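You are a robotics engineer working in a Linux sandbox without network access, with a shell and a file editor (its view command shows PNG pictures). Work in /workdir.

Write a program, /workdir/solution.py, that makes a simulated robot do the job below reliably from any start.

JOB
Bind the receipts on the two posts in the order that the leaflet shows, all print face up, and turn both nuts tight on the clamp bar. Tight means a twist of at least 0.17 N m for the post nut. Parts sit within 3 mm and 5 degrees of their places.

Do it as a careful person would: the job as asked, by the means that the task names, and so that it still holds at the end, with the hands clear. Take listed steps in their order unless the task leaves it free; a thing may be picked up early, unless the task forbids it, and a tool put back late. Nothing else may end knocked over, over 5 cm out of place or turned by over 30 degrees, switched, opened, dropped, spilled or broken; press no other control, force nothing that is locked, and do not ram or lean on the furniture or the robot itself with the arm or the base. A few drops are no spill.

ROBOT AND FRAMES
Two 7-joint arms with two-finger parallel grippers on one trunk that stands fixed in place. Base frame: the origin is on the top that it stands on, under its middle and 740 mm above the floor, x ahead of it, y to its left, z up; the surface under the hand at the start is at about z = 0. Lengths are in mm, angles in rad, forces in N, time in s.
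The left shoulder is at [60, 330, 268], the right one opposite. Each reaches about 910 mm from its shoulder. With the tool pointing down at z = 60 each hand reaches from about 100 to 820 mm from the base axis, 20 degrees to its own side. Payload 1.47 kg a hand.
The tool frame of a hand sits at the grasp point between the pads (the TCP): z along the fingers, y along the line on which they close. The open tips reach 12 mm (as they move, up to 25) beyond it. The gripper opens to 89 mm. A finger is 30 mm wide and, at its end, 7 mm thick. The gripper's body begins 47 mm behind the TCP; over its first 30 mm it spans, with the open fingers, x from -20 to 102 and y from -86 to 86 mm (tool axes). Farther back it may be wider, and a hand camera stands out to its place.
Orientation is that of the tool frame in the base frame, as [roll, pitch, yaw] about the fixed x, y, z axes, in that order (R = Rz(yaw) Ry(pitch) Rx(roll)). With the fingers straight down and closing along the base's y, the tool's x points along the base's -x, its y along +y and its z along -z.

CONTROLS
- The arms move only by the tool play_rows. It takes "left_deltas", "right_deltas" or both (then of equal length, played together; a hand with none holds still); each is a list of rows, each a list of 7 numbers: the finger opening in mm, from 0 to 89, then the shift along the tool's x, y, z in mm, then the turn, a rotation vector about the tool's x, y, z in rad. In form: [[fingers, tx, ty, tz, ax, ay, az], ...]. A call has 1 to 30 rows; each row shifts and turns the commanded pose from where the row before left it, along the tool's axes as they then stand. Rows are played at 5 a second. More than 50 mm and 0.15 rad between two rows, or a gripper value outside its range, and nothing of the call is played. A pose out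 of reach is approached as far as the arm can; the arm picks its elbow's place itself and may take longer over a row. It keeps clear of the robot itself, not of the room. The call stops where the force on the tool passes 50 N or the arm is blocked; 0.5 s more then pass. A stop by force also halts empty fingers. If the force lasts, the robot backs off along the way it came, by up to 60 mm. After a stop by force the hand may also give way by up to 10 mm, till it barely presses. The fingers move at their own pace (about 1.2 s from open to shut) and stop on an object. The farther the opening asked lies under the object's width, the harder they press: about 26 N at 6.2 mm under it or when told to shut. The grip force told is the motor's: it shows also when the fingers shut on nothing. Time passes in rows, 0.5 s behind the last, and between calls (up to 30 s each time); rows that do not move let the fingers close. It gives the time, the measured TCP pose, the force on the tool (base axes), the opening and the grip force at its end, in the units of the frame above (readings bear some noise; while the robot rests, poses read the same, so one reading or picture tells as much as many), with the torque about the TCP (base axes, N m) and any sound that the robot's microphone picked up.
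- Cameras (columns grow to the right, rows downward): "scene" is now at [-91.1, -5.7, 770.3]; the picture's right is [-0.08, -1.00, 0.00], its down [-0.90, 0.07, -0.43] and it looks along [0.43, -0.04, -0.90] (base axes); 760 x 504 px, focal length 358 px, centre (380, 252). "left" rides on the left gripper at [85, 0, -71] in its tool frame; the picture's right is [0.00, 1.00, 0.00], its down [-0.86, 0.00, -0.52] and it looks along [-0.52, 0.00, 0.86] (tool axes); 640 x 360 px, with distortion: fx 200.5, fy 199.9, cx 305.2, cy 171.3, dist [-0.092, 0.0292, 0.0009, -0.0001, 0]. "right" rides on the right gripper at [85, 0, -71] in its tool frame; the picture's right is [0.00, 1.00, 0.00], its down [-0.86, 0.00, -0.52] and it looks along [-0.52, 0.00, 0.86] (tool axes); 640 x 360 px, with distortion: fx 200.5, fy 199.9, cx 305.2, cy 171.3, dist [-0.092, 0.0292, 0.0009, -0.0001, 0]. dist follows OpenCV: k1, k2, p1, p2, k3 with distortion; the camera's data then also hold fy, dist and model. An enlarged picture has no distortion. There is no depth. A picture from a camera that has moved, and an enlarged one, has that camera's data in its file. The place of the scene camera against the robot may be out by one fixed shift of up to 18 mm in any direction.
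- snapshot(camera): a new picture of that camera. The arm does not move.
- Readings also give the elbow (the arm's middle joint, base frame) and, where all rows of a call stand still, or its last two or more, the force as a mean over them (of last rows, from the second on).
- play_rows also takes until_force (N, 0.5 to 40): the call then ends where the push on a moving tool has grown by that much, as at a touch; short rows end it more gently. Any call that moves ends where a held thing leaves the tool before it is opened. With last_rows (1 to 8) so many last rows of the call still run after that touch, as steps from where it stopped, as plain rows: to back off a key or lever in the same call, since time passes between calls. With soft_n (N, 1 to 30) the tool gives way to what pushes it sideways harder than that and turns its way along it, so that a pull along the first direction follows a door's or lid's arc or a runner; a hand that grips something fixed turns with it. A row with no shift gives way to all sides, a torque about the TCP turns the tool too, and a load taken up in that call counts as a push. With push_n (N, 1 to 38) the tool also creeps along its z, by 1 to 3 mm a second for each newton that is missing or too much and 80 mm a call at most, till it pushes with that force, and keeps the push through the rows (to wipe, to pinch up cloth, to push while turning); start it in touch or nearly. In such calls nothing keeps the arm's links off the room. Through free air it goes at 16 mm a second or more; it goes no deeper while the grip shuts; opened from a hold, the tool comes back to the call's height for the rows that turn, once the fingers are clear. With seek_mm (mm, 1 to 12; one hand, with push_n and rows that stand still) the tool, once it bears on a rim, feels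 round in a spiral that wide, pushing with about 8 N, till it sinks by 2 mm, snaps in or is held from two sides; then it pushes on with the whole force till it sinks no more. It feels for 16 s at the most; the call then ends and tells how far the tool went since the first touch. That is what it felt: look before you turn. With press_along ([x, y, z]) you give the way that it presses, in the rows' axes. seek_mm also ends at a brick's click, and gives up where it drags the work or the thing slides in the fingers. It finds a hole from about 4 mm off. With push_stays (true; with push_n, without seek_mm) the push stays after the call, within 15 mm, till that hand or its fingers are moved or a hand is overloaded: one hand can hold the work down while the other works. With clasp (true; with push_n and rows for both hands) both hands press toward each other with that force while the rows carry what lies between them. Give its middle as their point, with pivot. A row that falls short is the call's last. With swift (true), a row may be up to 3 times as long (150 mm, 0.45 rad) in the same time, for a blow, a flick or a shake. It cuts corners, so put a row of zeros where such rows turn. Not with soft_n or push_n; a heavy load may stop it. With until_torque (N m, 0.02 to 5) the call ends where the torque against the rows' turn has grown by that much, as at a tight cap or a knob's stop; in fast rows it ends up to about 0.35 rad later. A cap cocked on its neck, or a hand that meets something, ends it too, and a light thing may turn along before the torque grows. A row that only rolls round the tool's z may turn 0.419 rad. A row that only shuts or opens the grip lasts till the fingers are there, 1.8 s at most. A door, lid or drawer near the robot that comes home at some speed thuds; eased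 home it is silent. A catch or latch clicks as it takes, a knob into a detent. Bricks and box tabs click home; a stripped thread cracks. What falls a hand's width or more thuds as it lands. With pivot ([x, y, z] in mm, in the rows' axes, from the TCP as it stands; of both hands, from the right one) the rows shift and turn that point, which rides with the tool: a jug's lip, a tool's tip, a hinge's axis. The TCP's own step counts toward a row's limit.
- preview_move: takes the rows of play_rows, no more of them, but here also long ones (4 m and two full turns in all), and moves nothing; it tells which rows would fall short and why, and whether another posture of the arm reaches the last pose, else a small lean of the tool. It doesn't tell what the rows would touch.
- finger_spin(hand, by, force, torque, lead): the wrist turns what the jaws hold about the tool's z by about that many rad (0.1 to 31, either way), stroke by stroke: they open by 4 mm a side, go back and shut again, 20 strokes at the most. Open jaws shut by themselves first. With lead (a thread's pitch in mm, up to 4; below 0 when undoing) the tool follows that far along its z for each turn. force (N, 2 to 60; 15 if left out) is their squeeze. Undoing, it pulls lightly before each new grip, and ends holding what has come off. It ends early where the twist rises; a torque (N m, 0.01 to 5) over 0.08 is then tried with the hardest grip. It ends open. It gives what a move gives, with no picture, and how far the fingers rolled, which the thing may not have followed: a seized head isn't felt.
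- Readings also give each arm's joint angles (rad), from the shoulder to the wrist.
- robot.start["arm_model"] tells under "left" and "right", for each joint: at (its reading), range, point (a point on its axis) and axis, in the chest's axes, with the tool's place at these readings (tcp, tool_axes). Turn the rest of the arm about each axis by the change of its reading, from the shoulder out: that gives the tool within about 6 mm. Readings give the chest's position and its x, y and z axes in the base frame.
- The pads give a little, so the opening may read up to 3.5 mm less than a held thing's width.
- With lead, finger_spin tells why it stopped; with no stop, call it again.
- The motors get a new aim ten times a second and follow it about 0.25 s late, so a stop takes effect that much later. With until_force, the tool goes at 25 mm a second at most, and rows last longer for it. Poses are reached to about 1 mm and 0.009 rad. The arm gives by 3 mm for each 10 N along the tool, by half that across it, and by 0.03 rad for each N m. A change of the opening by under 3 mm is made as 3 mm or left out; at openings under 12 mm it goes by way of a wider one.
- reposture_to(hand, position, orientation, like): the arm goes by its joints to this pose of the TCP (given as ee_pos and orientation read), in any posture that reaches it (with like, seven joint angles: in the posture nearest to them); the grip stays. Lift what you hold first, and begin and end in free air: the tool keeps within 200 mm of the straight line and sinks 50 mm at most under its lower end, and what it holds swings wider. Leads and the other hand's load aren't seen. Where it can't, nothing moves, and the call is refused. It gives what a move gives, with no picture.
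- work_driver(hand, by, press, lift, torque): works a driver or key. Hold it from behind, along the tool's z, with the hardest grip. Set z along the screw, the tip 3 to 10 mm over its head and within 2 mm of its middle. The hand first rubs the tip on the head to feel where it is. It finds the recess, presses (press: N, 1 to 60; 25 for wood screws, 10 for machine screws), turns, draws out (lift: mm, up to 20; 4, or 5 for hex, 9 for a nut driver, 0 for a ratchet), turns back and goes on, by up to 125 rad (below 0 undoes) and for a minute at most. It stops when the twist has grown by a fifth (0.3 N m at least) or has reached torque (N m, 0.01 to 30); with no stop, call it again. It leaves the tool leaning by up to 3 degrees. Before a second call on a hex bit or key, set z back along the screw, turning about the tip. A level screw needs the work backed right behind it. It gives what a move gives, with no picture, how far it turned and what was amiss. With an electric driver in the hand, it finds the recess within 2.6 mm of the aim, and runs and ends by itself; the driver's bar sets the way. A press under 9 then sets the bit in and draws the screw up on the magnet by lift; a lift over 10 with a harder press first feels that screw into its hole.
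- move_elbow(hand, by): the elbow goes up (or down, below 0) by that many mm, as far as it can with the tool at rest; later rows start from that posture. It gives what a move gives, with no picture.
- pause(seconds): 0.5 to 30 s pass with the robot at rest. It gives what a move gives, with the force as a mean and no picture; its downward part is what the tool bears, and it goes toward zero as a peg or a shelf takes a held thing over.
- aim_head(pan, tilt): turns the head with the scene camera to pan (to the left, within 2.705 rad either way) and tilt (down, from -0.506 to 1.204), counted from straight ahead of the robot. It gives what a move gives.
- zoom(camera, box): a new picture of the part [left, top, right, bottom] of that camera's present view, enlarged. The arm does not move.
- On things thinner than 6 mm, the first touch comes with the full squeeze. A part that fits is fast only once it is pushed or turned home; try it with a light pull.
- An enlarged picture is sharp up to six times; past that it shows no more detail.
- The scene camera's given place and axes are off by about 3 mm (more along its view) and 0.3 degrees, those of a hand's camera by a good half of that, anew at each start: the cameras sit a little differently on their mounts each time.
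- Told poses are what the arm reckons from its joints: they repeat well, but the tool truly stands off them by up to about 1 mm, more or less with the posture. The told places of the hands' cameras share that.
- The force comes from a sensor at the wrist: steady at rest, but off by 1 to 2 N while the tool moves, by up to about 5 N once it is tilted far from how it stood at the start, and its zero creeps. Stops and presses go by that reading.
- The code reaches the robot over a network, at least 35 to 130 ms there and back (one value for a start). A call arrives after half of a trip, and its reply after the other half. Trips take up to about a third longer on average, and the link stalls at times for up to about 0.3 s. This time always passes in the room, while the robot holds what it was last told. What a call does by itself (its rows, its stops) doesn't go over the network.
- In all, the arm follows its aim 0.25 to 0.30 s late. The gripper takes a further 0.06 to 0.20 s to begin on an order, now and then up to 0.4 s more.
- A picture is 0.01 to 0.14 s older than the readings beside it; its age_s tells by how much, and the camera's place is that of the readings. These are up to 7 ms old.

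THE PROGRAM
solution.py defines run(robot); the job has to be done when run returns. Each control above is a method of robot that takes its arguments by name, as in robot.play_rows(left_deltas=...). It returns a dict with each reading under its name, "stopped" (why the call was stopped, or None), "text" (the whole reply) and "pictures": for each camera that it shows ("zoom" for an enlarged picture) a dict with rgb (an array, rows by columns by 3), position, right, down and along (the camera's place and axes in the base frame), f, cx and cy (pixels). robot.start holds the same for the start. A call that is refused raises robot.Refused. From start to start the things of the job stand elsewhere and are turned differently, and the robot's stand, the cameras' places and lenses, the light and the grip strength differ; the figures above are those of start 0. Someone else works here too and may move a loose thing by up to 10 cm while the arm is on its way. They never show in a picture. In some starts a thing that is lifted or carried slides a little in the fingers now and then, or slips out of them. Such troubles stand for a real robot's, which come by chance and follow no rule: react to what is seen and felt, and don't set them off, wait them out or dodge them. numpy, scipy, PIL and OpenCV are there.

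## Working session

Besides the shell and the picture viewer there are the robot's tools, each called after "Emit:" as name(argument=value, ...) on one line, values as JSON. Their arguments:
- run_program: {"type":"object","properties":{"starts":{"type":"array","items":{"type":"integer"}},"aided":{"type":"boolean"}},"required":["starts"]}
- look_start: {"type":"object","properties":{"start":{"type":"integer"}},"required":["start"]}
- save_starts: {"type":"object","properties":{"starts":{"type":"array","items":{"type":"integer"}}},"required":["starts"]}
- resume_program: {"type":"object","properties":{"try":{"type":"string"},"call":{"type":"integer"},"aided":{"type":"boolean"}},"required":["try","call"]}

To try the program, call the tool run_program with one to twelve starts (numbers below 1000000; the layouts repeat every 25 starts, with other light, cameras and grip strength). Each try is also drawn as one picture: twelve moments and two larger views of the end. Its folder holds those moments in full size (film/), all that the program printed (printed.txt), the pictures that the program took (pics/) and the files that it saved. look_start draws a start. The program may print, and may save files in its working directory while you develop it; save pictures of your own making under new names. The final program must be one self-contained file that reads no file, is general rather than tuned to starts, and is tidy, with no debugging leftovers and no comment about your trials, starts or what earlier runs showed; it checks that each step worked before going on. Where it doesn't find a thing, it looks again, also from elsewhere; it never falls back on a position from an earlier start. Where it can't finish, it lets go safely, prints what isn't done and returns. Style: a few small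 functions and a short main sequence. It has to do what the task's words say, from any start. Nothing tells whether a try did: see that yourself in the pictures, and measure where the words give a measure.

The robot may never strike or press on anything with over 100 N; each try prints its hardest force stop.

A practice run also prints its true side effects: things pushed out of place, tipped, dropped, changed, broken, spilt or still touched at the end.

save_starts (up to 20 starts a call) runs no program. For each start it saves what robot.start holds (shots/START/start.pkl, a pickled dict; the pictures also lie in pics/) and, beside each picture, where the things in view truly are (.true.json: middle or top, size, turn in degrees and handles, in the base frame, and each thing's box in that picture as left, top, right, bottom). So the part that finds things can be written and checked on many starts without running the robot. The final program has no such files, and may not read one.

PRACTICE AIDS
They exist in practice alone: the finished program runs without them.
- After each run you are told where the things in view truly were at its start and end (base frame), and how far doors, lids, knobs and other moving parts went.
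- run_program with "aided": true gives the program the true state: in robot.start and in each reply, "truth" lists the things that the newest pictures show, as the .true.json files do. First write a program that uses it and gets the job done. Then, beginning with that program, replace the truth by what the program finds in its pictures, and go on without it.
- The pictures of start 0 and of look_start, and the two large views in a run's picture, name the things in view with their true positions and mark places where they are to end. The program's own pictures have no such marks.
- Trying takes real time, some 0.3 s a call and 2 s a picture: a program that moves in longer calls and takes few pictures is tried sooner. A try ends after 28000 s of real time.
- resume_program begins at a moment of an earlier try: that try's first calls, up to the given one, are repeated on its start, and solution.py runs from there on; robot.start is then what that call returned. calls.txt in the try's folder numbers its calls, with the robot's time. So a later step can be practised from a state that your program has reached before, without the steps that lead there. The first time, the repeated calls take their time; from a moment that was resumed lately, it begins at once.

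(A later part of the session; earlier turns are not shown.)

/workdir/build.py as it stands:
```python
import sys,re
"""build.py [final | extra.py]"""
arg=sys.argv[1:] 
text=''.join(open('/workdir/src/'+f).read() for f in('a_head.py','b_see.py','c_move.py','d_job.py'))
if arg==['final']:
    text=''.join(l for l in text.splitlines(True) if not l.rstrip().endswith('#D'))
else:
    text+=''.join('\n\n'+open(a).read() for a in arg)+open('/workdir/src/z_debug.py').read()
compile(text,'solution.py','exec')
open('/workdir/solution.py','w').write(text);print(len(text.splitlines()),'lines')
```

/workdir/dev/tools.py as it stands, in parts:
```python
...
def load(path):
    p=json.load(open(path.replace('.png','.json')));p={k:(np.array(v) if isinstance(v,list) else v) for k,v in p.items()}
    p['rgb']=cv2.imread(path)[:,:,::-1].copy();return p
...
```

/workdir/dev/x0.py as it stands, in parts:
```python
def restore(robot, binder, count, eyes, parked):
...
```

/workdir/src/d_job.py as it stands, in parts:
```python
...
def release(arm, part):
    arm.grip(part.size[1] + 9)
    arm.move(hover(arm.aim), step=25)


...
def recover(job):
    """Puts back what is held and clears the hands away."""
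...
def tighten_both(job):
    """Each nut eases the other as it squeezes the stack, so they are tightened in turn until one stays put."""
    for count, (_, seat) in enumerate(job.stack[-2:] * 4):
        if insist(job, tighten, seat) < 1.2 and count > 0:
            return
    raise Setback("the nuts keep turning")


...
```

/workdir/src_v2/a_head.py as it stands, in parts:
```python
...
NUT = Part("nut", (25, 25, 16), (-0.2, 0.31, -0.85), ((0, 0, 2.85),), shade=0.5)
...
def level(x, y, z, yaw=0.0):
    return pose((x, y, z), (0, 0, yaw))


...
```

```bash
cd /workdir && cat src/d_job.py; cat src/z_debug.py
```

```text
# ---------------------------------------------------------------- finding

POST_BLOCKS = tuple((np.eye(4), (x - 4, y - 4, 0), (x + 4, y + 4, z)) for x, y, z in POSTS)


class Job:
    """The robot, and what is known of the binder: the pose of its back and the parts on its posts."""

    def __init__(self, robot):
        self.arms, self.head = [Arm(robot, "right"), Arm(robot, "left")], Head(robot)
        self.binder, self.stack = None, []
        self.held = None        # hand, part and the tool pose at which it was taken
        self.failed = []        # holds that did not work for the present part
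        self.begun = []         # the present part and its seat: it may be on the posts already

    def park(self, but=None):
        for arm in self.arms:
            if arm is not but:
                arm.park()

    def seat(self, part, post=0):
        """The place of the next part, in the frame of the back."""
        top = sum(below.size[2] for below, _ in self.stack if below != NUT) + part.size[2]
        return level(*POSTS[post, :2], top) if part == NUT else level(-6, 15.5 * (part == BAR), top)

    def blocks(self):
        """The stack, in the frame of the back."""
        return tuple(as_block(part, seat) for part, seat in self.stack)


def top_sheet(stack):
    """The uppermost sheet of the binder, with what stands on it, and its seat."""
    part, seat = ([(BACK, np.eye(4))] + [item for item in stack if item[0] not in (BAR, NUT)])[-1]
    above = tuple(as_block(*item) for item in stack if item[0] in (BAR, NUT))
    return part if part == BACK else replace(part, load=moved(inv(seat), POST_BLOCKS + above)), seat


def calibrate(arm):
    """Finds where the camera sits on the hand, by where it sees the fingers."""
    picture = arm.look(space_round(FINGERS, arm.tool, 12))
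    place, (quality,) = fit(picture, FINGERS, arm.tool, (10, 0.002))
    note("calibrate", arm.name, quality, apply(inv(place), picture["position"]), keep("fingers", picture, part=FINGERS, place=place))  #D
    if quality > GOOD:
        arm.eye = apply(inv(place), picture["position"])


def overview(camera, middle, extent):
    return camera.look(apply(middle, np.c_[box_corners(-1, -1, 1, 1) * extent, np.zeros(4)]))


def survey(job):
    """Cameras that overlook the top, each with the middle and the extent of its share: the head, then the hands."""
    for _ in range(2):
        job.park()
        yield job.head, level(240, -80, 0), (290, 500)
    for arm, y in zip(np.repeat(job.arms, 2), (-450, -130, 130, 400)):
        job.park(but=arm)
        arm.opening = 89
        arm.travel(level(400, y, 300) @ DOWN)
        yield arm, level(240, y, 0), (290, 220)


def examine(camera, part, place, blocks=(), extent=35):
    """The part's pose from an enlarged picture, or None if it is not near this place."""
    picture = camera.look(space_round(part, place, extent - 5))
    found = detect(picture, part, place, (extent, extent), [*blocks, *camera.blocks()])
    note("examine", part.name, tried(), keep("examine", picture, part=part, place=place, blocks=[*blocks, *camera.blocks()], extent=extent))  #D
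    return found


def sightings(job, part, height):
    """Poses at which the part is seen. The survey goes on only as far as they are asked for."""
    for camera, middle, extent in survey(job):
        picture, seen = overview(camera, middle, extent), []
        note("survey", part.name, keep("survey", picture, part=part, place=raised(middle, height), extent=extent, blocks=camera.blocks()))  #D
        for patch in patches(picture, part, raised(middle, height), extent, 4):
            seen += [place for place in [examine(camera, part, patch)] if place is not None]
            if seen and part != NUT:
                break
        yield from (level(*place[:2, 3], height, yaw_of(place)) for place in sorted(seen, key=lambda at: at[1, 3]))


def place_binder(job, top, seat, place):
    """Takes the binder's pose from that of its uppermost sheet. The posts hide which way round a sheet lies."""
    yaw = yaw_of(place)
    if top != BACK:
        yaw = yaw_of(job.binder) + wrap(2 * (yaw - yaw_of(job.binder))) / 2
    job.binder = level(*place[:2, 3], BACK.size[2], yaw) @ level(-seat[0, 3], 0, 0)


def find_binder(job):
    """Finds the binder by its uppermost sheet. The present part counts as that only if the one under it is not seen."""
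    for top, seat in (top_sheet(job.stack), top_sheet(job.stack + job.begun)):
        for place in sightings(job, top, BACK.size[2] + seat[2, 3]):
            return place_binder(job, top, seat, place)
    raise NotFound("the binder is not to be seen")


def free_spots(job, part):
    """Level poses for the part on bare wood where the hands work at ease, the roomiest first."""
    camera, middle, extent = next(survey(job))
    picture, cell = overview(camera, middle, extent), 3
    grid = np.stack(np.meshgrid(np.arange(0, 540, cell), np.arange(-560, 420, cell), 0), -1)[:, :, 0]
    tints = np.nan_to_num(tint(sample(picture["smooth"], project(picture, grid))) - picture["wood"], nan=9)
    rough = cv2.morphologyEx(tints[..., 2], cv2.MORPH_GRADIENT, np.ones((3, 3))) > 0.22
    bare = (np.abs(cv2.blur(tints, (3, 3))) < (0.1, 0.14, 0.6)).all(-1) & ~rough
    room = cell * cv2.distanceTransform(np.pad(bare, 1).astype(np.uint8), cv2.DIST_L2, 5)[1:-1, 1:-1]
    easy = (grid[..., 0] > 130) & (grid[..., 0] < 420)
    for arm in job.arms:
        easy &= np.linalg.norm(grid[..., :2] - arm.base, axis=2) > 230
    angles, pixels = np.arange(8) * np.pi / 8, grid[..., :2] - grid[0, 0, :2]
    ends = (part.size[0] - part.size[1]) / 2 * np.c_[np.cos(angles), np.sin(angles)]
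    rooms = [np.min([sample(room, (pixels + way * end) / cell) for way in (-1, 0, 1)], 0) for end in ends]
    score = np.minimum(np.nan_to_num(np.max(rooms, 0)), 80) - np.linalg.norm(grid - (280, 0, 0), axis=2) / 40
    score, spots = score * easy, []
    while len(spots) < 5 and score.max() > part.size[1] / 2 + 5:
        at = np.unravel_index(score.argmax(), score.shape)
        spots.append(level(*grid[at][:2], part.size[2], angles[np.argmax([each[at] for each in rooms])]))
        note("spot", spots[-1], score[at])  #D
        score[np.linalg.norm(grid - grid[at], axis=2) < 70] = 0
    keep("spots", picture, part=part, spots=spots, bare=bare)  #D
    return spots


# ---------------------------------------------------------------- picking up and putting down

def holding(part, place, turn, offset, lean):
    """A tool pose in the frame of the part, with the fingers along its long sides and clear of the top."""
    depth = {BAR: 7, BAR_ON_EDGE: 7, NUT: 11, COVER: 3}.get(part, 6 if part.tab else 10)
    depth = min(depth, max(place[2, 3] - 1, part.size[2])) - 15 * np.sin(lean)
    tips = level(0, 0, -depth, turn) @ level(offset, 0, 0) @ DOWN @ pose(turn=(0, lean, 0))
    return drawn_back(tips, fingertip(part.size[1]))


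def symmetric(part, place):
    """The poses in which the part looks as it does at this one."""
    count = {NUT: 8, BAR: 2, BAR_ON_EDGE: 2}.get(part, 1)
    return [place @ level(0, 0, 0, 2 * np.pi * i / count) for i in range(count)]


def awkwardness(job, arm, part, tool):
    """Grows with the reach, the wrist's winding, and the hand's nearness to the stack and to the leaflet."""
    wide = part.size[1] / 2 + 47
    hull = apply(tool, [(x, y, z) for x, y, z in itertools.product((-18, 18), (-wide, -wide / 2, wide / 2, wide), [-12])]
                 + list(itertools.product((-21, 30, 60, 102), (-25, 0, 25), [-50])))
    near = np.abs(apply(inv(job.binder), hull) - (0, 0, 40)) < (88, 45, 48)
    on_binder = np.linalg.norm(tool[:2, 3] - job.binder[:2, 3]) < 60 and tool[2, 3] > 50
    return (np.linalg.norm(tool[:2, 3] - arm.base) / 400 + abs(arm.twist(tool)) / 8
            + max(0, hull[:, 0].max() - 490) / 30 + 20 * (near.all(1).any() and not on_binder))


def choose(job, part, place, onward):
    """The plainest hand and hold that reach the part and one of the paths onward."""
    turns = np.arange(8) * np.pi / 4 if part == NUT else (0, np.pi)
    offsets = (0,) if part == NUT else (0, -25, 25) if part.tab else (0, -20, 20, -45)
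    options = [(arm, grasp, holding(part, place, *grasp)) for arm in job.arms
               for grasp in itertools.product(turns, offsets, (0, 0.25, 0.45, 0.65))]
    options.sort(key=lambda o: awkwardness(job, o[0], part, place @ o[2]) + abs(o[1][1]) / 25 + 8 * o[1][2]
                 + 50 * job.failed.count(o[:2]))
    for arm, grasp, hold in options:
        above, paths = hover(place @ hold), onward(arm, hold)
        if paths and abs(arm.twist(above)) < 2.95 and 130 < np.linalg.norm(above[:2, 3] - arm.base) < 800:
            job.park(but=arm)
            there = [above, place @ hold, above]
            if arm.reaches(there) and any(arm.reaches(there + arm.route(above, p[0]) + p[1:]) for p in paths):
                note("choose", arm.name, np.array(grasp))  #D
                return arm, grasp
    raise OutOfReach("no hand reaches the " + part.name)


def take(arm, part, tool):
    """Goes down round the part and grips it. Tells whether it is between the fingers.

    The fingers reach farther as they shut, so the hand feels for what lies under the part and leaves room for that.
    """
    arm.opening = part.size[1] + 10
    growth = fingertip(part.size[1]) - fingertip(arm.opening)
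    if arm.move(hover(tool), drawn_back(tool, min(85, TRAVEL - tool[2, 3]))):
        arm.move(drawn_back(tool, -growth - 1), until_force=4)
    short = growth - (inv(tool) @ arm.tool)[2, 3]
    if short < 4:
        arm.move(drawn_back(tool, max(0, short - 0.3)))
        arm.grip(part.size[1] - 7)
    note("take", part.name, tool, "short", short, (inv(tool) @ arm.tool)[:3, 3], "width", arm.width)  #D
    if not arm.holds(part):
        release(arm, part)
    return arm.holds(part)


def release(arm, part):
    arm.grip(part.size[1] + 9)
    arm.move(hover(arm.aim), step=25)


def grasp_at(job, part, place, onward):
    """Looks at the part from close by and grips it. Returns hand and hold, or None if it is not there."""
    for _ in range(5):
        arm, grasp = choose(job, part, place, onward)
        job.failed.append((arm, grasp))
        arm.opening = 89
        arm.travel(hover(place @ holding(part, place, *grasp)))
        expected, place = place, examine(arm, part, place)
        if place is None:
            job.failed.pop()
            return None
        place = min(symmetric(part, place), key=lambda same: np.linalg.norm(turn_of(inv(expected) @ same)))
        hold = holding(part, place, *grasp)
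        if np.linalg.norm(turn_of(inv(expected) @ place)) > 0.2:
            job.failed.pop()
        elif take(arm, part, place @ hold):
            job.failed.pop()
            job.held = arm, part, place @ hold
            return arm, hold
    raise Setback("the %s could not be gripped" % part.name)


def pick(job, part, onward):
    """Finds the part and lifts it. Returns the hand and the tool's pose in the frame of the part."""
    for place in sightings(job, part, part.size[2] + 12 * (part.tab is not None or part == COVER)):
        found = grasp_at(job, part, place, onward)
        if found:
            arm = found[0]
            arm.move(drawn_back(arm.aim, 25), step=12)
            arm.move(hover(arm.aim), step=30)
            if not arm.holds(part):
                raise Setback("the %s slipped out" % part.name)
            return found
    raise NotFound("the %s is not to be seen" % part.name)


def put_down(job, tool):
    """Lowers what is held until it rests, about at this tool pose, and lets go."""
    arm, part, _ = job.held
    arm.move(drawn_back(tool, 35))
    arm.move(tool, until_force=4)
    release(arm, part)
    job.held = None


def set_aside(job, part):
    """Lays the part on a free spot. A bar on its edge is set down so slanted that it falls flat."""
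    spots = [spot @ level(0, 0, 0, turn) for spot in free_spots(job, part)
             for turn in np.arange(4 if part == NUT else 2) * np.pi / (2 if part == NUT else 1)]
    if part == BAR_ON_EDGE:
        spots = [spot @ level(0, 0, -15) @ pose(turn=(0.65, 0, 0)) @ level(0, 0, 18) for spot in spots]

    def paths(arm, hold):
        return [[hover(spot @ hold), spot @ hold] for spot in spots if abs(arm.twist(spot @ hold)) < 2.8]

    arm, hold = pick(job, part, paths)
    above, tool = reachable(arm, paths(arm, hold))[0]
    arm.travel(above)
    put_down(job, tool)


def reachable(arm, paths):
    paths = [path for path in paths if arm.reaches(path)]
    if not paths:
        raise Setback("the %s hand cannot get there with what it holds" % arm.name)
    return paths


def recover(job):
    """Puts back what is held and clears the hands away."""
    if job.held and job.held[0].holds(job.held[1]):
        arm, _, tool = job.held
        arm.lift()
        arm.move(*arm.route(arm.aim, hover(tool)))
        put_down(job, tool)
    job.held = None
    for arm in job.arms:
        if not arm.parked:
            arm.grip(arm.width + 10)
            arm.park()


# ---------------------------------------------------------------- binding

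def viewpoint(tool, side):
    """From where the hand sees the binder beside what it holds."""
    ahead = level(*tool[:2, 3], TRAVEL, yaw_of(tool))
    return ahead @ level(-30, 105 * side, 0) @ inv(ahead) @ at_height(tool, TRAVEL)


def ways_to(job, part, seat):
    """Gives, for a hand and a hold, the paths from a viewpoint to the seat."""
    def paths(arm, hold):
        goals = [job.binder @ same @ hold for same in symmetric(part, seat)]
        goals = [goal for goal in goals if abs(arm.twist(goal)) < 2.95 and (part != NUT or tilt_of(goal) < 0.2)]
        goals = sorted(goals, key=lambda goal: abs(arm.twist(goal)))[:3]
        return [[view, at_height(goal, TRAVEL), goal] for goal in goals
                for view in sorted((viewpoint(goal, 1), viewpoint(goal, -1)), key=lambda view: abs(view[0, 3] - 300))
                if view[0, 3] < 480]
    return paths


def in_hand(arm, part, hold):
    """The tool's pose in the frame of the held part, as the camera sees it."""
    guess = arm.tool @ inv(hold)
    picture = arm.look(space_round(part, guess, 12))
    place, shares = fit(picture, part, guess, (3, 0.03) if part == NUT else (6, 0.15), arm.blocks())
    note("in hand", np.array(shares), inv(guess) @ place, keep("held", picture, part=part, place=place, guess=guess, blocks=arm.blocks(), tool=arm.tool))  #D
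    if shares[0] < GOOD or not arm.holds(part):
        raise Setback("the %s is not in the hand as it should be" % part.name)
    return inv(place) @ arm.tool


def spot_binder(job, arm, stack, blocks=(), extent=35):
    """Brings the binder's pose up to date by the uppermost sheet of this stack. Tells whether that was seen."""
    top, seat = top_sheet(stack)
    place = examine(arm, top, job.binder @ seat, blocks, extent)
    if place is not None:
        place_binder(job, top, seat, place)
    return place is not None


def measure_posts(job, arm, blocks):
    """Refines the binder's pose by the back and its posts. Tells whether they were seen."""
    picture = arm.look(np.vstack([space_round(BACK, job.binder, 15), apply(job.binder, POSTS + (0, 0, 8))]))
    back, blocks, place = replace(BACK, load=job.blocks()), [*blocks, *arm.blocks()], job.binder
    for _ in range(2):
        place, shares = fit(picture, back, level(*place[:2, 3], BACK.size[2], yaw_of(place)), (1.5, 0.002), blocks)
    note("posts", np.array(shares), place, keep("binder", picture, part=back, place=place, guess=job.binder, blocks=blocks, tool=arm.tool))  #D
    seen = shares[0] > GOOD and min(shares) > 0.3
    if seen:
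        job.binder = place
    return seen


def line_up(job, arm, part, seat, hold, attempt):
    """Measures the held part and the posts, and brings its holes just over them. Returns the tool's goal, or None."""
    paths = reachable(arm, ways_to(job, part, seat)(arm, hold))
    view, _, goal = paths[attempt % len(paths)]
    seat, expected = inv(job.binder) @ goal @ inv(hold), job.binder
    arm.travel(view)
    hold = in_hand(arm, part, hold)
    blocks = [as_block(part, arm.tool @ inv(hold))]
    if not spot_binder(job, arm, job.stack, blocks) and not measure_posts(job, arm, blocks):
        arm.travel(raised(view, 110) @ pose((60, 0, 0)))
        spot_binder(job, arm, job.stack, [as_block(part, arm.tool @ inv(hold))], 130)
        return None
    shifted = np.linalg.norm(apply(job.binder, POSTS) - apply(expected, POSTS), axis=1).max() > 45
    if shifted or not measure_posts(job, arm, blocks):
        return None
    above = raised(job.binder @ seat @ hold, POSTS[0, 2] + 14 + part.size[2] - seat[2, 3])
    arm.move(at_height(above, max(TRAVEL, above[2, 3])), above)
    return job.binder @ seat @ in_hand(arm, part, hold)


def lower(arm, part, goal):
    """Slides the part down the posts, feeling for the way where it catches. Tells whether it may be let go."""
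    goal = raised(goal, {BAR: -0.7, COVER: 1.5, NUT: 6}.get(part, 6 if part.tab else 0))

    def caught():
        return arm.tool[2, 3] > goal[2, 3] + 1.9 and arm.holds(part)

    arm.sink(goal)
    note("lower: left", arm.tool[2, 3] - goal[2, 3])  #D
    for _ in range(2):
        if caught():
            arm.move(at_height(arm.aim, goal[2, 3]), step=4, until_force=7)
            note("pushed: left", arm.tool[2, 3] - goal[2, 3])  #D
        if caught():
            arm.play(arm.rest(3), push_n=6, seek_mm=2, press_along=(-arm.aim[2, :3]).tolist())
            note("sought: left", arm.tool[2, 3] - goal[2, 3])  #D
    return not caught()


def thread(job, part, seat):
    """Fetches the part and puts it on the posts. Returns the hand, which still holds it."""
    try:
        arm, hold = pick(job, part, ways_to(job, part, seat))
    except (OutOfReach, NotFound) as trouble:
        if isinstance(trouble, NotFound) and part != BAR:
            raise
        set_aside(job, BAR_ON_EDGE if isinstance(trouble, NotFound) else part)
        arm, hold = pick(job, part, ways_to(job, part, seat))
    for attempt in range(6):
        goal = line_up(job, arm, part, seat, hold, attempt)
        if goal is not None:
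            if lower(arm, part, goal) or (arm.tool @ inv(hold))[2, 3] < 60:
                return arm
            arm.lift()
    raise Setback("the %s does not go onto the posts" % part.name)


def visit(job):
    """Brings an empty hand to where it sees the binder from the side, and returns it."""
    def effort(arm, view):
        return awkwardness(job, arm, BAR, view) + (2 if arm.parked else abs(arm.twist(view) - arm.twist(arm.aim)) / 3)

    views = [viewpoint(job.binder @ level(0, 0, 0, turn) @ DOWN, side) for turn in (0, np.pi) for side in (1, -1)]
    for arm, view in sorted(itertools.product(job.arms, views), key=lambda option: effort(*option)):
        job.park(but=arm)
        if abs(arm.twist(view)) < 2.95 and arm.reaches([view]):
            arm.opening = 89
            arm.travel(view)
            return arm
    raise Setback("no hand reaches the binder")


def on_posts(job, part, seat):
    """The part's pose if it is on the posts, at whatever height."""
    arm, model = visit(job), replace(part, load=() if part == NUT else moved(inv(seat), POST_BLOCKS))
    place = examine(arm, model, job.binder @ seat) if spot_binder(job, arm, job.stack + [(part, seat)]) else None
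    if place is None or not measure_posts(job, arm, [as_block(part, place)]):
        return None
    place = min(symmetric(part, place), key=lambda same: np.linalg.norm(turn_of(inv(job.binder @ seat) @ same)))
    off = inv(job.binder @ seat) @ place
    note("on posts", part.name, off)  #D
    return place if np.abs(off[:2, 3]).max() < 6 and off[2, 3] > -4 else None


def regrip(job, part, place):
    """Takes hold of a part that is on the posts. Returns the hand and the hold."""
    def paths(_, hold):
        return [] if part == NUT and tilt_of(hold) > 0.1 else [[hover(place @ hold)]]

    found = grasp_at(job, part, place, paths)
    job.held = None
    if not found:
        raise Setback("the binder has moved")
    return found


def bind(job, part, seat):
    """Puts the part on the posts and checks that it lies in its seat."""
    def seated():
        return place is not None and place[2, 3] < (job.binder @ seat)[2, 3] + 2.2

    place = on_posts(job, part, seat) if job.begun else None
    job.begun = [(part, seat)]
    if part == NUT or not seated():
        if place is None:
            arm = thread(job, part, seat)
        else:
            arm, hold = regrip(job, part, place)
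            lower(arm, part, at_height(place, (job.binder @ seat)[2, 3]) @ hold)
        job.held = None
        if part == NUT:
            run_down(arm, (job.binder @ seat)[2, 3])
        release(arm, part)
        place = on_posts(job, part, seat)
        if not seated():
            raise Setback("the %s does not lie in its seat" % part.name)
    job.stack, job.begun = job.stack + job.begun, []


# ---------------------------------------------------------------- tightening

TIGHT = 0.21        # N m, with some margin
FACET = np.pi / 4   # the fingers grip a nut best on its flats, which lie this far apart
WRIST = 2.7         # how far the last joint is turned either way


def wind_back(arm, centre, facets):
    """Opens, goes back to the centre, winds the wrist back and grips the nut again. Returns the torque's zero."""
    arm.grip(37)
    arm.aim = arm.tool
    arm.move(level(*centre, yaw_of(arm.tool)) @ DOWN)
    arm.roll(-FACET * facets)
    zero = arm.torque
    arm.grip(15)
    if not arm.holds(NUT):
        raise Setback("the nut is not between the fingers")
    return zero


def run_down(arm, top):
    """Spins the gripped nut, whose top is to end at this height, in long strokes until it is snug."""
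    centre = (*arm.tool[:2, 3], top - 9.5 + fingertip(NUT.size[1]))
    for stroke in range(16):
        if stroke or arm.wrist > 1:
            wind_back(arm, centre, int((WRIST + arm.wrist) / FACET))
        free = arm.roll(WRIST - arm.wrist, push_n=5, until_torque=0.1)
        note("  run", arm.tool, "w", arm.width, "wrist", arm.wrist)  #D
        if not free:
            return
    raise Setback("the nut does not get snug")


def stances(job, seat):
    """Ways for one hand to turn this nut while the other blocks the far end of the stack, the plainest first.

    Each gives the blocking hand with its path, and the turning hand with its pose in the middle of a stroke.
    """
    nut, found = job.binder @ seat, []
    far_end = job.binder @ level(-6, 0, 38, np.pi * (seat[0, 3] > 0)) @ level(48, -WAD_SIZE[1] / 2, 0)
    for (blocker, turner), swing, lean, roll in itertools.product(
            itertools.permutations(job.arms), (0, 0.5, 1, 1.5), (0.4, 0.7), (-np.pi / 2, np.pi / 2)):
        slant = level(0, -15 * np.cos(swing) - 6 * np.sin(swing), 0, -swing) @ pose(turn=(0, lean, 0)) @ level(0, 0, 0, roll)
        beside, against = (drawn_back(far_end @ level(0, -gap, 0) @ slant @ DOWN, fingertip(0)) for gap in (12, 0))
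        wrist = drawn_back(against, 270)
        grips = [level(*nut[:3, 3], turner.bearing(nut) + twist) @ holding(NUT, nut, 0, 0, 0) for twist in (-1.4, 0, 1.4)]
        grip = min(grips, key=lambda tool: tool[:2, 0] @ (wrist - nut)[:2, 3])
        reaches = np.array([np.linalg.norm(at[:2, 3] - arm.base) for arm, at in ((blocker, wrist), (turner, nut))])
        crowding = max(0, against[:2, 0] @ (nut - against)[:2, 3])
        if abs(blocker.twist(against)) < 2.7 and reaches.min() > 190 and wrist[0, 3] < 540:
            cost = np.maximum(reaches, 330).sum() + 2 * crowding + 20 * abs(blocker.twist(against)) - 150 * lean
            found.append((cost, blocker, [at_height(beside, TRAVEL), beside, against], turner, grip))
    return [stance[1:] for stance in sorted(found, key=lambda stance: stance[0])]


def block(job, seat):
    """Sets one hand against the stack, so that it cannot turn along with this nut. Returns the stance."""
    job.park()
    for blocker, path, turner, grip in stances(job, seat)[len(job.failed):]:
        strokes = [grip @ pose(turn=(0, 0, way * FACET)) for way in (-1, 1)]
        job.failed.append(path)
        if reach_together({blocker: path, turner: [hover(grip), *strokes]}):
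            note("stance", blocker.name, path[2], grip)  #D
            blocker.opening = 0
            blocker.travel(path[0])
            if not blocker.move(path[1], until_force=5):
                raise Setback("something is in the way beside the binder")
            blocker.move(path[2], step=5, until_force=3)
            return blocker, path, turner, grip
    job.failed = []
    raise Setback("the hands cannot both get at the binder")


def turn_tight(arm):
    """Turns the gripped nut in short steps until its twist, read at rest, is tight. Returns how far it turned."""
    centre = arm.tool[:3, 3]
    for step in range(120):
        if step % 8 == 0:
            zero = wind_back(arm, centre, 2 if step else 1)
        arm.roll(FACET / 4)
        note("  turn", arm.tool, "w", arm.width, "twist", arm.torque - zero, "wrist", arm.wrist, "turned", (step + 1) * FACET / 4)  #D
        if arm.torque - zero > TIGHT and arm.holds(NUT):
            return step * FACET / 4
    raise Setback("the nut does not get tight")


def tighten(job, seat):
    """Tightens a nut that is down. Returns how far it turned."""
    arm = visit(job)
    spot_binder(job, arm, job.stack)
    if not measure_posts(job, arm, ()):
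        raise Setback("the binder has moved")
    blocker, path, arm, grip = block(job, seat)
    arm.opening = 89
    arm.travel(hover(grip))
    place = examine(arm, NUT, job.binder @ seat)
    if place is None or not take(arm, NUT, level(*place[:2, 3], grip[2, 3], yaw_of(grip)) @ DOWN):
        raise Setback("the nut could not be gripped")
    turned = turn_tight(arm)
    release(arm, NUT)
    blocker.move(path[1])
    arm.park()
    return turned


def tighten_both(job):
    """Each nut eases the other as it squeezes the stack, so they are tightened in turn until one stays put."""
    for count, (_, seat) in enumerate(job.stack[-2:] * 4):
        if insist(job, tighten, seat) < 1.2 and count > 0:
            return
    raise Setback("the nuts keep turning")


# ---------------------------------------------------------------- the job

def insist(job, step, *arguments):
    """Does a step, and after a setback clears up, looks for the binder and begins it anew."""
    job.failed = []
    for tries_left in range(5, -1, -1):
        try:
            if tries_left < 5 and step is not find_binder:
                find_binder(job)
            return step(job, *arguments)
        except Setback as setback:
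            print("Setback:", setback)
            if not tries_left:
                raise
            recover(job)


def run(robot):
    job = Job(robot)
    try:
        for arm in job.arms:
            calibrate(arm)
        insist(job, find_binder)
        insist(job, set_aside, COVER)       # it may lie on parts that go on before it
        for part in LEAFLET_ORDER:
            insist(job, bind, part, job.seat(part))
        for post in range(2):
            insist(job, bind, NUT, job.seat(NUT, post))
        tighten_both(job)
        print("Done: the receipts are bound and both nuts are tight.")
    except (Setback, robot.Refused) as trouble:
        missing = [part.name for part in (*LEAFLET_ORDER, NUT, NUT)[len(job.stack):]]
        print("Not done: %s. Still to do: %s." % (trouble, ", ".join(missing + ["the last tightening"])))
    recover(job)


import pickle, time
np.set_printoptions(precision=2, suppress=True, linewidth=200)
LOG, CALLS = [], [0, 0.0]


def show(place):
    return "[%.1f %.1f %.1f y%.1f t%.1f]" % (*place[:3, 3], np.degrees(yaw_of(place)), np.degrees(tilt_of(place)))


def note(*items):
    print("%4.0f #%d" % (CALLS[1], CALLS[0]), *[show(i) if getattr(i, "shape", 0) == (4, 4) else "%.2f" % i if isinstance(i, (float, np.floating)) else i for i in items])


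def keep(tag, picture, **more):
    if "part" in more:
        more["part"] = dict(more["part"].__dict__)
    LOG.append(dict(tag=tag, t=CALLS[1], picture={k: v for k, v in picture.items() if k != "smooth"}, **more))
    return len(LOG) - 1


def tell(arm, reply, done):
    lines = [l for l in reply["text"].splitlines() if not l.startswith(("left_", "right_", "time", "chest", "head", "left joints", "right joints", "stopped", "picture"))]
    if not done or lines:
        note("  !", arm.name, arm.tool, "w", arm.width, "F", reply[arm.name + "_ft_force"], (reply["stopped"] or "")[:90], str(lines)[:220])


def tried():
    best = sorted(TRIED, key=lambda t: -t[0])[:2]
    del TRIED[:]
    return ["%.2f %s" % (q, show(p)) for q, p in best]


class Spy:
    def __init__(self, robot):
        self.robot = robot

    def __getattr__(self, name):
        thing = getattr(self.robot, name)
        if name in ("start", "Refused"):
            return thing

        def call(**arguments):
            reply = thing(**arguments)
            CALLS[0] += 1
            CALLS[1] = reply.get("time", CALLS[1])
            return reply
        return call


plain_run = run


def run(robot):
    began = time.process_time()
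    try:
        plain_run(Spy(robot))
    finally:
        pickle.dump(LOG, open("log.pkl", "wb"))
        print("end: robot time %.0f, calls %d, cpu %.0f" % (CALLS[1], CALLS[0], time.process_time() - began))
```

```bash
cd /workdir && nproc && free -g | head -2 && cat dev/x0.py && cat dev/ed.py && cat dev/s.py && cat dev/v.py && python - <<'E'
import json
L=json.load(open('dev/layouts.json'))
print(type(L), len(L))
k=list(L)[0] if isinstance(L,dict) else 0
print(L[k])
E
```

```text
2
               total        used        free      shared  buff/cache   available
Mem:               3           0           3           0           0           3
def restore(robot, binder, count, eyes, parked):
    job = Job.__new__(Job)
    robot.start = dict(robot.start, pictures={n: robot.snapshot(camera=n)["pictures"][n] for n in ("left", "right")})
    job.robot = robot
    job.arms = [Arm(robot, "right"), Arm(robot, "left")]
    job.head, job.stack, job.binder = Head(robot), [], binder
    job.held, job.failed, job.begun = None, [], []
    for arm, eye, p in zip(job.arms, eyes, parked):
        arm.eye, arm.parked, arm.wood = np.array(eye), p, np.array([0.18, -0.31, 4.45]) if p else arm.wood
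        arm.opening = 89 if arm.width > 85 else arm.width - 7
    for part in LEAFLET_ORDER[:count]:
        job.stack.append((part, job.seat(part)))
    for post in range(count - 10):
        job.stack.append((NUT, job.seat(NUT, post)))
    return job


def say(arm, reply):
    arm.read(reply)
    note(arm.tool, "w", arm.width, "G", reply[arm.name + "_grasp_force"], "F", reply[arm.name + "_ft_force"], "T", reply[arm.name + "_wrist_torque"], "wr", arm.wrist, "|", (reply["stopped"] or "")[:60], "|",
         [l[:70] for l in reply["text"].splitlines() if not l.startswith(("left_", "right_", "time", "chest", "head", "left joints", "right joints", "stopped"))])
    return reply


def rollx(arm, by, pace=0.4, still=2, **limits):
    count = int(abs(by) / pace) + 1
    rows = [[arm.opening, 0, 0, 0, 0, 0, by / count]] * count + arm.rest(still)
    arm.aim = arm.aim @ pose(turn=(0, 0, by))
    reply = say(arm, arm.robot.play_rows(**{arm.name + "_deltas": rows}, **limits))
    if reply["stopped"] or "push_n" in limits:
        arm.aim = arm.tool
    return reply
def sub(f,a,b,n=1):
    f='/workdir/src/'+{'a':'a_head.py','b':'b_see.py','c':'c_move.py','d':'d_job.py','z':'z_debug.py'}[f]
    s=open(f).read(); assert s.count(a)>=1,(f,a); assert n==0 or s.count(a)==n,(f,a,s.count(a)); open(f,'w').write(s.replace(a,b))
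def func(f,name,new):
    """replaces a top-level function (or, with leading spaces in name, a method)"""
    import re
    p='/workdir/src/'+{'a':'a_head.py','b':'b_see.py','c':'c_move.py','d':'d_job.py','z':'z_debug.py'}[f]
    s=open(p).read();ind=name[:len(name)-len(name.lstrip())];name=name.strip()
    m=re.search(r'^%sdef %s\(.*\n(?:(?:%s[ ]+.*)?\n)*'%(ind,name,ind),s,re.M);assert m,name
    old=m.group(0);tail=old[len(old.rstrip('\n')):]
    open(p,'w').write(s[:m.start()]+(new.strip('\n')+tail if new else '')+s[m.end():])
"""s.py RUNGLOB : compact summary of runs"""
import sys,re,glob
for d in sorted(glob.glob('/workdir/runs/'+sys.argv[1]),key=lambda s:(s.split('/')[-1][:3],int(s.split('start')[-1]))):
    out=[];cur=''
    for l in open(d+'/printed.txt'):
        l=l.rstrip();m=re.match(r' *(\d+) #(\d+) (.*)',l);t,c,b=(m[1],m[2],m[3].strip()) if m else ('','',l)
        if b.startswith('take '):
            n=b[5:].split(' [')[0];w=float(b.split()[-1]);s=float(b.split('short ')[1].split()[0])
            W={'nut':25,'cover':57,'clamp bar':18}.get(n,55)
            out.append('|%s'%n.split()[0][:3]+('' if abs(w-W)<2.5 else '(MISS#%s s%.1f w%.0f)'%(c,s,w)))
        elif b.startswith('choose '):
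            v=[float(x) for x in re.findall(r'-?[\d.]+',b)]
            if v[2]: out.append('<lean%.2f%s>'%(v[2],b[7]))
        elif re.match('(lower|pushed|sought): left',b):
            v=float(b.split()[-1])
            if v>1.9 or b[0]!='l': out.append('%s%.0f'%(b[0].upper(),v))
        elif b.startswith('turn '): cur=(float(b.split('turned ')[1].split()[0]),float(b.split('twist ')[1].split()[0]))
        elif b.startswith('!') and ('reach' in b or 'blocked' in b or '50 N' in b): out.append('[!#%s %s]'%(c,'reach' if 'reach' in b else 'STOP'))
        elif not m: out.append('\n   '+b[:150]+('  (after #%s)'%last if b.startswith('Setback') else '')+'\n  ')
        if cur and not b.startswith(('turn','!')): out.append('T%.1f/%.2f'%cur);cur=''
        if m: last=c
    print(d.split('/')[-1],' '.join(out).replace('\n   \n','\n').replace('\n   \n','\n').rstrip())
"""v.py cols scale RUN idx... [RUN idx...]: redo and draw logged fits"""
from P import *
def redo(e):
    part=e['part'];pic=e['picture'];B=e.get('blocks',());del TRIED[:]
    if e['tag']=='examine':
        detect(pic,part,e['place'],(e['extent'],)*2,B);S=sorted(TRIED,key=lambda t:-t[0])[:1]
    elif e['tag']=='survey': S=[(1,p) for p in patches(pic,part,e['place'],e['extent'],4)]
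    elif e['tag']=='spots': S=[(1,p) for p in e['spots']]
    else: S=[(1,e['place'])]
    return part,S
if __name__=='__main__':
    ims=[];s=float(sys.argv[2]);jobs=[]
    for a in sys.argv[3:]:
        if '_' in a: jobs.append((a,[]))
        else: jobs[-1][1].append(int(a))
    for r,I in jobs:
        L=log(r,I)
        for i in I:
            e=L[i];part,S=redo(e);print(r,i,e['tag'],part.name,['%.2f %s'%(q,show(T)) for q,T in S],'f %.0f'%e['picture']['f'])
            ims.append(draw(e['picture'],[(part,T,q) for q,T in S],s,e.get('blocks',()),text='%s %d %s'%(r[-5:],i,e['tag'])))
    mont(ims,'view/a.png',int(sys.argv[1]))
<class 'list'> 25
[['binder back', [305.0, -68.0, 44.0], 91.0], ['receipt wad', [306.0, 291.0, 6.0], -82.0], ['tab divider', [309.0, -259.0, 13.0], -88.0], ['receipt wad', [133.0, 201.0, 6.0], -93.0], ['tab divider', [479.0, -254.0, 13.0], -88.0], ['receipt wad', [443.0, 196.0, 6.0], -85.0], ['tab divider', [224.0, -261.0, 13.0], -88.0], ['receipt wad', [140.0, -77.0, 6.0], -158.0], ['tab divider', [394.0, -256.0, 13.0], -88.0], ['binder cover', [449.0, -15.0, 11.0], -107.0], ['clamp bar', [377.0, 24.0, 5.0], -91.0], ['post nut', [40.0, -223.0, 8.0], 110.0], ['post nut', [308.0, 115.0, 8.0], 137.0]]
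```

```bash
cd /workdir && cat dev/kin.py && cat dev/x6.py && ls runs | tail -30
```

```text
import numpy as np,pickle
from scipy.spatial.transform import Rotation as Rot
from scipy.optimize import least_squares
M=pickle.load(open('/workdir/shots/0/start.pkl','rb'))['arm_model']
def fk(h,q):
    m=M[h];R=np.eye(3);t=np.array([0,0,268.]);pts=[]
    for i in range(7):
        p=np.array(m['point'][i]);pts.append(R@p+t)
        r=Rot.from_rotvec(np.array(m['axis'][i])/np.linalg.norm(m['axis'][i])*(q[i]-m['at'][i])).as_matrix()
        t=t+R@(p-r@p);R=R@r
    T=np.eye(4);T[:3,3]=R@m['tcp']+t;T[:3,:3]=R@np.array(m['tool_axes']).T
    return T,np.array(pts)
def ik(h,T,q0,w=1e-1):
    lo,hi=np.array(M[h]['range']).T
    def f(q):
        A,_=fk(h,q)
        return np.r_[A[:3,3]-T[:3,3],300*Rot.from_matrix(A[:3,:3].T@T[:3,:3]).as_rotvec(),w*(q-q0)]
    s=least_squares(f,np.clip(q0,lo+.01,hi-.01),bounds=(lo,hi))
    return s.x,np.abs(s.fun[:6]).max()
BINDERS = [(305.0, -68.0, 91.0), (351.0, -122.0, -85.0), (305.0, -153.0, -82.0), (69.0, -188.0, 94.0), (307.0, -63.0, -93.0), (304.0, -145.0, -90.0), (302.0, -19.0, 94.0), (241.0, -26.0, 76.0), (240.0, -14.0, 38.0), (290.0, -52.0, -91.0), (259.0, -60.0, 65.0), (292.0, -57.0, -91.0), (317.0, -342.0, -85.0), (306.0, 44.0, 84.0), (234.0, -293.0, 168.0), (323.0, -72.0, -88.0), (305.0, 31.0, 83.0), (194.0, -17.0, -34.0), (325.0, -52.0, 138.0), (274.0, -62.0, -64.0), (336.0, -80.0, -101.0), (216.0, -320.0, -68.0), (295.0, 33.0, 101.0), (325.0, -19.0, -88.0), (334.0, -267.0, 0.0)]

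def run(robot):
    job = Job(robot)
    job.park()
    global note
    loud, note = note, lambda *a: None
    for i, (x, y, yaw) in enumerate(BINDERS):
        job.binder = level(x, y, 9, np.radians(yaw))
        out = []
        for post in range(2):
            seat = level(*POSTS[post, :2], 82)
            S = stances(job, seat)
            marks = ""
            for blocker, path, turner, grip in S[:8]:
                strokes = [grip @ pose(turn=(0, 0, way * FACET)) for way in (-1, 1)]
                ok = reach_together({blocker: path, turner: [hover(grip), *strokes]})
                marks += blocker.name[0].upper() if ok else "."
            out.append("%d %s" % (len(S), marks))
        loud("L", i, (x, y, yaw), out)
    note = loud
    job.binder = level(305, -68, 9, 1.59)
    for place in (level(40, -223, 16), level(-21, -98, 16), level(98, 1, 16), level(155, -330, 16), level(23, -134, 16), level(21, 111, 16), level(38, -184, 16)):
        for arm in job.arms:
            row = []
            for lean in (0, 0.25, 0.45, 0.65, 0.85):
                note = lambda *a: None
                s = ""
                for k in range(8):
                    tool = place @ holding(NUT, place, k * np.pi / 4, 0, lean)
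                    above = hover(tool)
                    s += "t" if abs(arm.twist(above)) > 2.95 else "Y" if arm.reaches([above, tool, above]) else "."
                row.append(s)
            loud("nut", place[:2, 3], arm.name, row)

012_start0
013_start0
014_start0
015_start0
016_start0
017_start0
018_start0
019_start0
020_start0
021_start0
022_start0
023_start0
024_start0
024_start1
024_start2
024_start4
025_start0
026_start0
026_start1
026_start2
026_start21
026_start24
026_start3
026_start4
027_start24
028_start24
029_start24
030_start24
031_start24
032_start0
```

```bash
cd /workdir && cat dev/x5.py; sed -n 800,812p runs/026_start24/calls.txt | cut -c1-200; grep -n "posts \[" runs/026_start24/printed.txt | tail -3; tail -12 runs/031_start24/printed.txt | cut -c1-220
```

```text
def run(robot):
    job = restore(robot, level(332.6, -266.0, 9, np.radians(-0.7)), 12, [(84.11, -1.72, -70.16), (83.63, -1.6, -69.59)], (False, True))
    arm = job.arms[0]
    arm.wood = np.array([0.154, -0.283, 4.32])
    job.arms[1].wood = np.array([0.13, -0.258, 4.46])
    arm.opening = 15
    release(arm, NUT)
    global turn_tight
    plain = turn_tight

    def turn_tight(arm):
        note("first", plain(arm))
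        note("again", plain(arm))
        holder = job.arms[1]
        holder.aim = holder.tool
        holder.move(raised(holder.aim, 10))
        centre = arm.tool[:3, 3]
        for step in range(8):
            if step % 8 == 0:
                zero = wind_back(arm, centre, 1)
                note("zero", zero)
            rollx(arm, FACET / 8, still=2)
        return 0

    tighten(job, job.stack[11][1])
    arm = visit(job)
    spot_binder(job, arm, job.stack)
    measure_posts(job, arm, ())
800 942.6 s play_rows
801 948.1 s play_rows
802 949.7 s play_rows
803 950.7 s play_rows
804 954.0 s play_rows
805 955.4 s play_rows
806 960.2 s play_rows
807 961.8 s play_rows
808 962.7 s play_rows
809 966.1 s play_rows
810 968.1 s play_rows
811 970.1 s play_rows
812 971.3 s play_rows
320: 843 #734 posts [1. 1.] [332.7 -265.4 8.9 y-0.6 t0.0] 183
332: 867 #762 posts [1.   0.92] [332.6 -266.0 9.0 y-0.7 t0.1] 192
395:1065 #888 posts [1.] [331.2 -258.5 8.9 y-18.0 t0.0] 196
1072 #88 zero -0.01
1074 #89 [366.7 -251.5 105.4 y18.2 t0.2] w 24.80 G 19.90 F [1.8, -0.5, 0.3] T [0.01, 0.14, 0.17] wr -0.15 |  | []
1075 #90 [366.6 -251.6 105.3 y12.4 t0.2] w 24.80 G 20.60 F [0.3, -0.3, -0.1] T [0.13, 0.12, 0.08] wr -0.06 |  | []
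1076 #91 [366.6 -251.5 105.3 y6.7 t0.2] w 24.80 G 19.30 F [0.3, 0.5, 0.3] T [-0.03, 0.09, 0.08] wr 0.04 |  | []
1077 #92 [366.6 -251.5 105.3 y0.9 t0.2] w 23.90 G 18.60 F [0.7, -0.1, -0.1] T [0.02, 0.1, -0.06] wr 0.14 |  | []
1079 #93 [366.5 -251.5 105.2 y-4.7 t0.2] w 23.20 G 21.40 F [0.4, 0.0, 0.3] T [0.03, 0.12, -0.06] wr 0.23 |  | []
1080 #94 [366.5 -251.4 105.2 y-9.4 t0.2] w 23.60 G 22.30 F [1.1, -0.4, 0.2] T [0.0, 0.2, 0.37] wr 0.31 |  | []
1081 #95 [366.5 -251.6 105.2 y-15.1 t0.4] w 23.90 G 21.50 F [0.8, 0.0, 0.0] T [-0.03, 0.12, 0.28] wr 0.39 |  | []
1082 #96 [366.5 -251.5 105.2 y-20.9 t0.2] w 24.80 G 22.10 F [-0.8, -1.4, 1.6] T [0.03, 0.07, 0.23] wr 0.49 |  | []
1098 #106 examine cover ['0.96 [325.5 -265.4 65.8 y-2.7 t0.7]', '0.95 [325.5 -265.3 65.5 y-2.4 t0.0]'] 3
1098 #107 posts [1.] [331.9 -264.7 9.0 y-2.1 t0.0] 4
end: robot time 1098, calls 107, cpu 2
```

```bash
cd /workdir && python - <<'E'
import json,numpy as np
L=json.load(open('dev/layouts.json'))
for i,l in enumerate(L):
    s=[]
    for n,p,y in l:
        r=min(np.hypot(p[0]-60,p[1]-330),np.hypot(p[0]-60,p[1]+330))
        flag = r<215 or p[0]<80 or r>600 or (n=='tab divider' and p[2]<8)
        if flag or n=='binder back': s.append('%s(%d,%d,%d|%d r%d)'%(n.split()[-1],*p,y,r))
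    print(i,' '.join(s))
E
```

```text
0 back(305,-68,44|91 r358) wad(133,201,6|-93 r148) divider(224,-261,13|-88 r177) nut(40,-223,8|110 r108)
1 back(351,-122,44|-85 r357) wad(159,152,6|-178 r203) divider(194,-290,13|-94 r139)
2 back(305,-153,44|-82 r302) wad(117,149,6|-175 r189) divider(188,-380,13|-93 r137) bar(93,-146,5|-149 r186)
3 back(69,-188,44|94 r142) wad(78,177,6|-106 r154) divider(196,-305,13|-77 r138)
4 back(307,-63,44|-93 r363) divider(253,-237,13|-87 r214) wad(196,177,6|-56 r204) divider(168,-241,13|-87 r139)
5 back(304,-145,44|-90 r306) divider(211,-341,13|-95 r151)
6 back(302,-19,44|94 r394) divider(261,-278,13|-97 r207) divider(177,-268,13|-97 r132) cover(250,-290,15|-85 r194) nut(264,265,8|116 r214) nut(85,119,8|-162 r212)
7 back(241,-26,44|76 r353) divider(255,-270,13|-86 r204) wad(114,186,6|17 r153) divider(170,-277,13|-86 r122) nut(-21,-98,8|-76 r245)
8 back(240,-14,44|38 r363) divider(176,-208,13|-90 r168) wad(84,197,6|106 r135) nut(23,-134,8|-2 r199)
9 back(290,-52,44|-91 r360) divider(191,-282,13|-87 r139)
10 back(259,-60,44|65 r335) wad(161,155,6|-132 r202) divider(221,-265,13|-91 r173) nut(103,-218,8|-116 r119)
11 back(292,-57,44|-91 r358) divider(220,-237,13|-95 r185) nut(217,-357,8|-160 r159)
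12 back(317,-342,44|-85 r257) wad(111,-149,6|86 r188) divider(90,-521,13|-111 r193) cover(161,-476,15|-26 r177) nut(155,-330,8|178 r95) nut(225,-309,8|95 r166)
13 back(306,44,44|84 r377) divider(253,-237,13|-85 r214) wad(7,147,6|15 r190) divider(168,-244,13|-85 r138) wad(189,221,6|-121 r168) cover(203,-202,15|-79 r191) bar(63,-123,5|-139 r207)
14 back(234,-293,44|168 r177) divider(207,-450,13|-105 r189) wad(1,-139,6|-72 r199)
15 back(323,-72,44|-88 r368) divider(222,-252,13|-90 r179) nut(116,-141,8|-90 r197)
16 back(305,31,44|83 r386) wad(112,136,6|-92 r200) divider(166,-168,13|-96 r193) wad(239,233,6|-85 r203) nut(90,-186,8|60 r147)
17 back(194,-17,44|-34 r340) divider(166,-182,13|-92 r182) wad(235,281,6|122 r181) nut(197,-304,8|-111 r139) nut(21,111,8|-25 r222)
18 back(325,-52,44|138 r384) wad(177,202,6|52 r173) divider(185,-236,13|-91 r156)
19 back(274,-62,44|-64 r342) wad(81,128,6|62 r203) divider(222,-302,13|-90 r164) nut(154,-231,8|-143 r136)
20 back(336,-80,44|-101 r372) divider(209,-391,13|-69 r161) bar(155,-146,5|-164 r207) nut(38,-184,8|126 r147)
21 back(216,-320,44|-68 r156) wad(66,-198,6|-178 r132) divider(84,-543,13|-87 r214)
22 back(295,33,44|101 r378) divider(239,-218,13|-95 r211) wad(104,147,6|115 r188) divider(155,-210,13|-95 r153) wad(224,252,6|-86 r181)
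23 back(325,-19,44|-88 r408) divider(222,-207,13|-92 r203) wad(110,207,6|-2 r132) nut(153,-223,8|-179 r141)
24 back(334,-267,44|0 r281) divider(182,-471,13|-93 r186) wad(96,-169,6|147 r164)
```

```bash
cd /workdir && cat > dev/x7.py <<'E'
def run(robot):
    job = restore(robot, level(332.6, -266.0, 9, np.radians(-0.7)), 12, [(84.11, -1.72, -70.16), (83.63, -1.6, -69.59)], (False, True))
    arm = job.arms[0]
    arm.wood = np.array([0.154, -0.283, 4.32])
    job.arms[1].wood = np.array([0.13, -0.258, 4.46])
    arm.opening = 15
    release(arm, NUT)
    tighten_both(job)
    recover(job)
E
python build.py dev/x0.py dev/x7.py
```

```text
1252 lines
```

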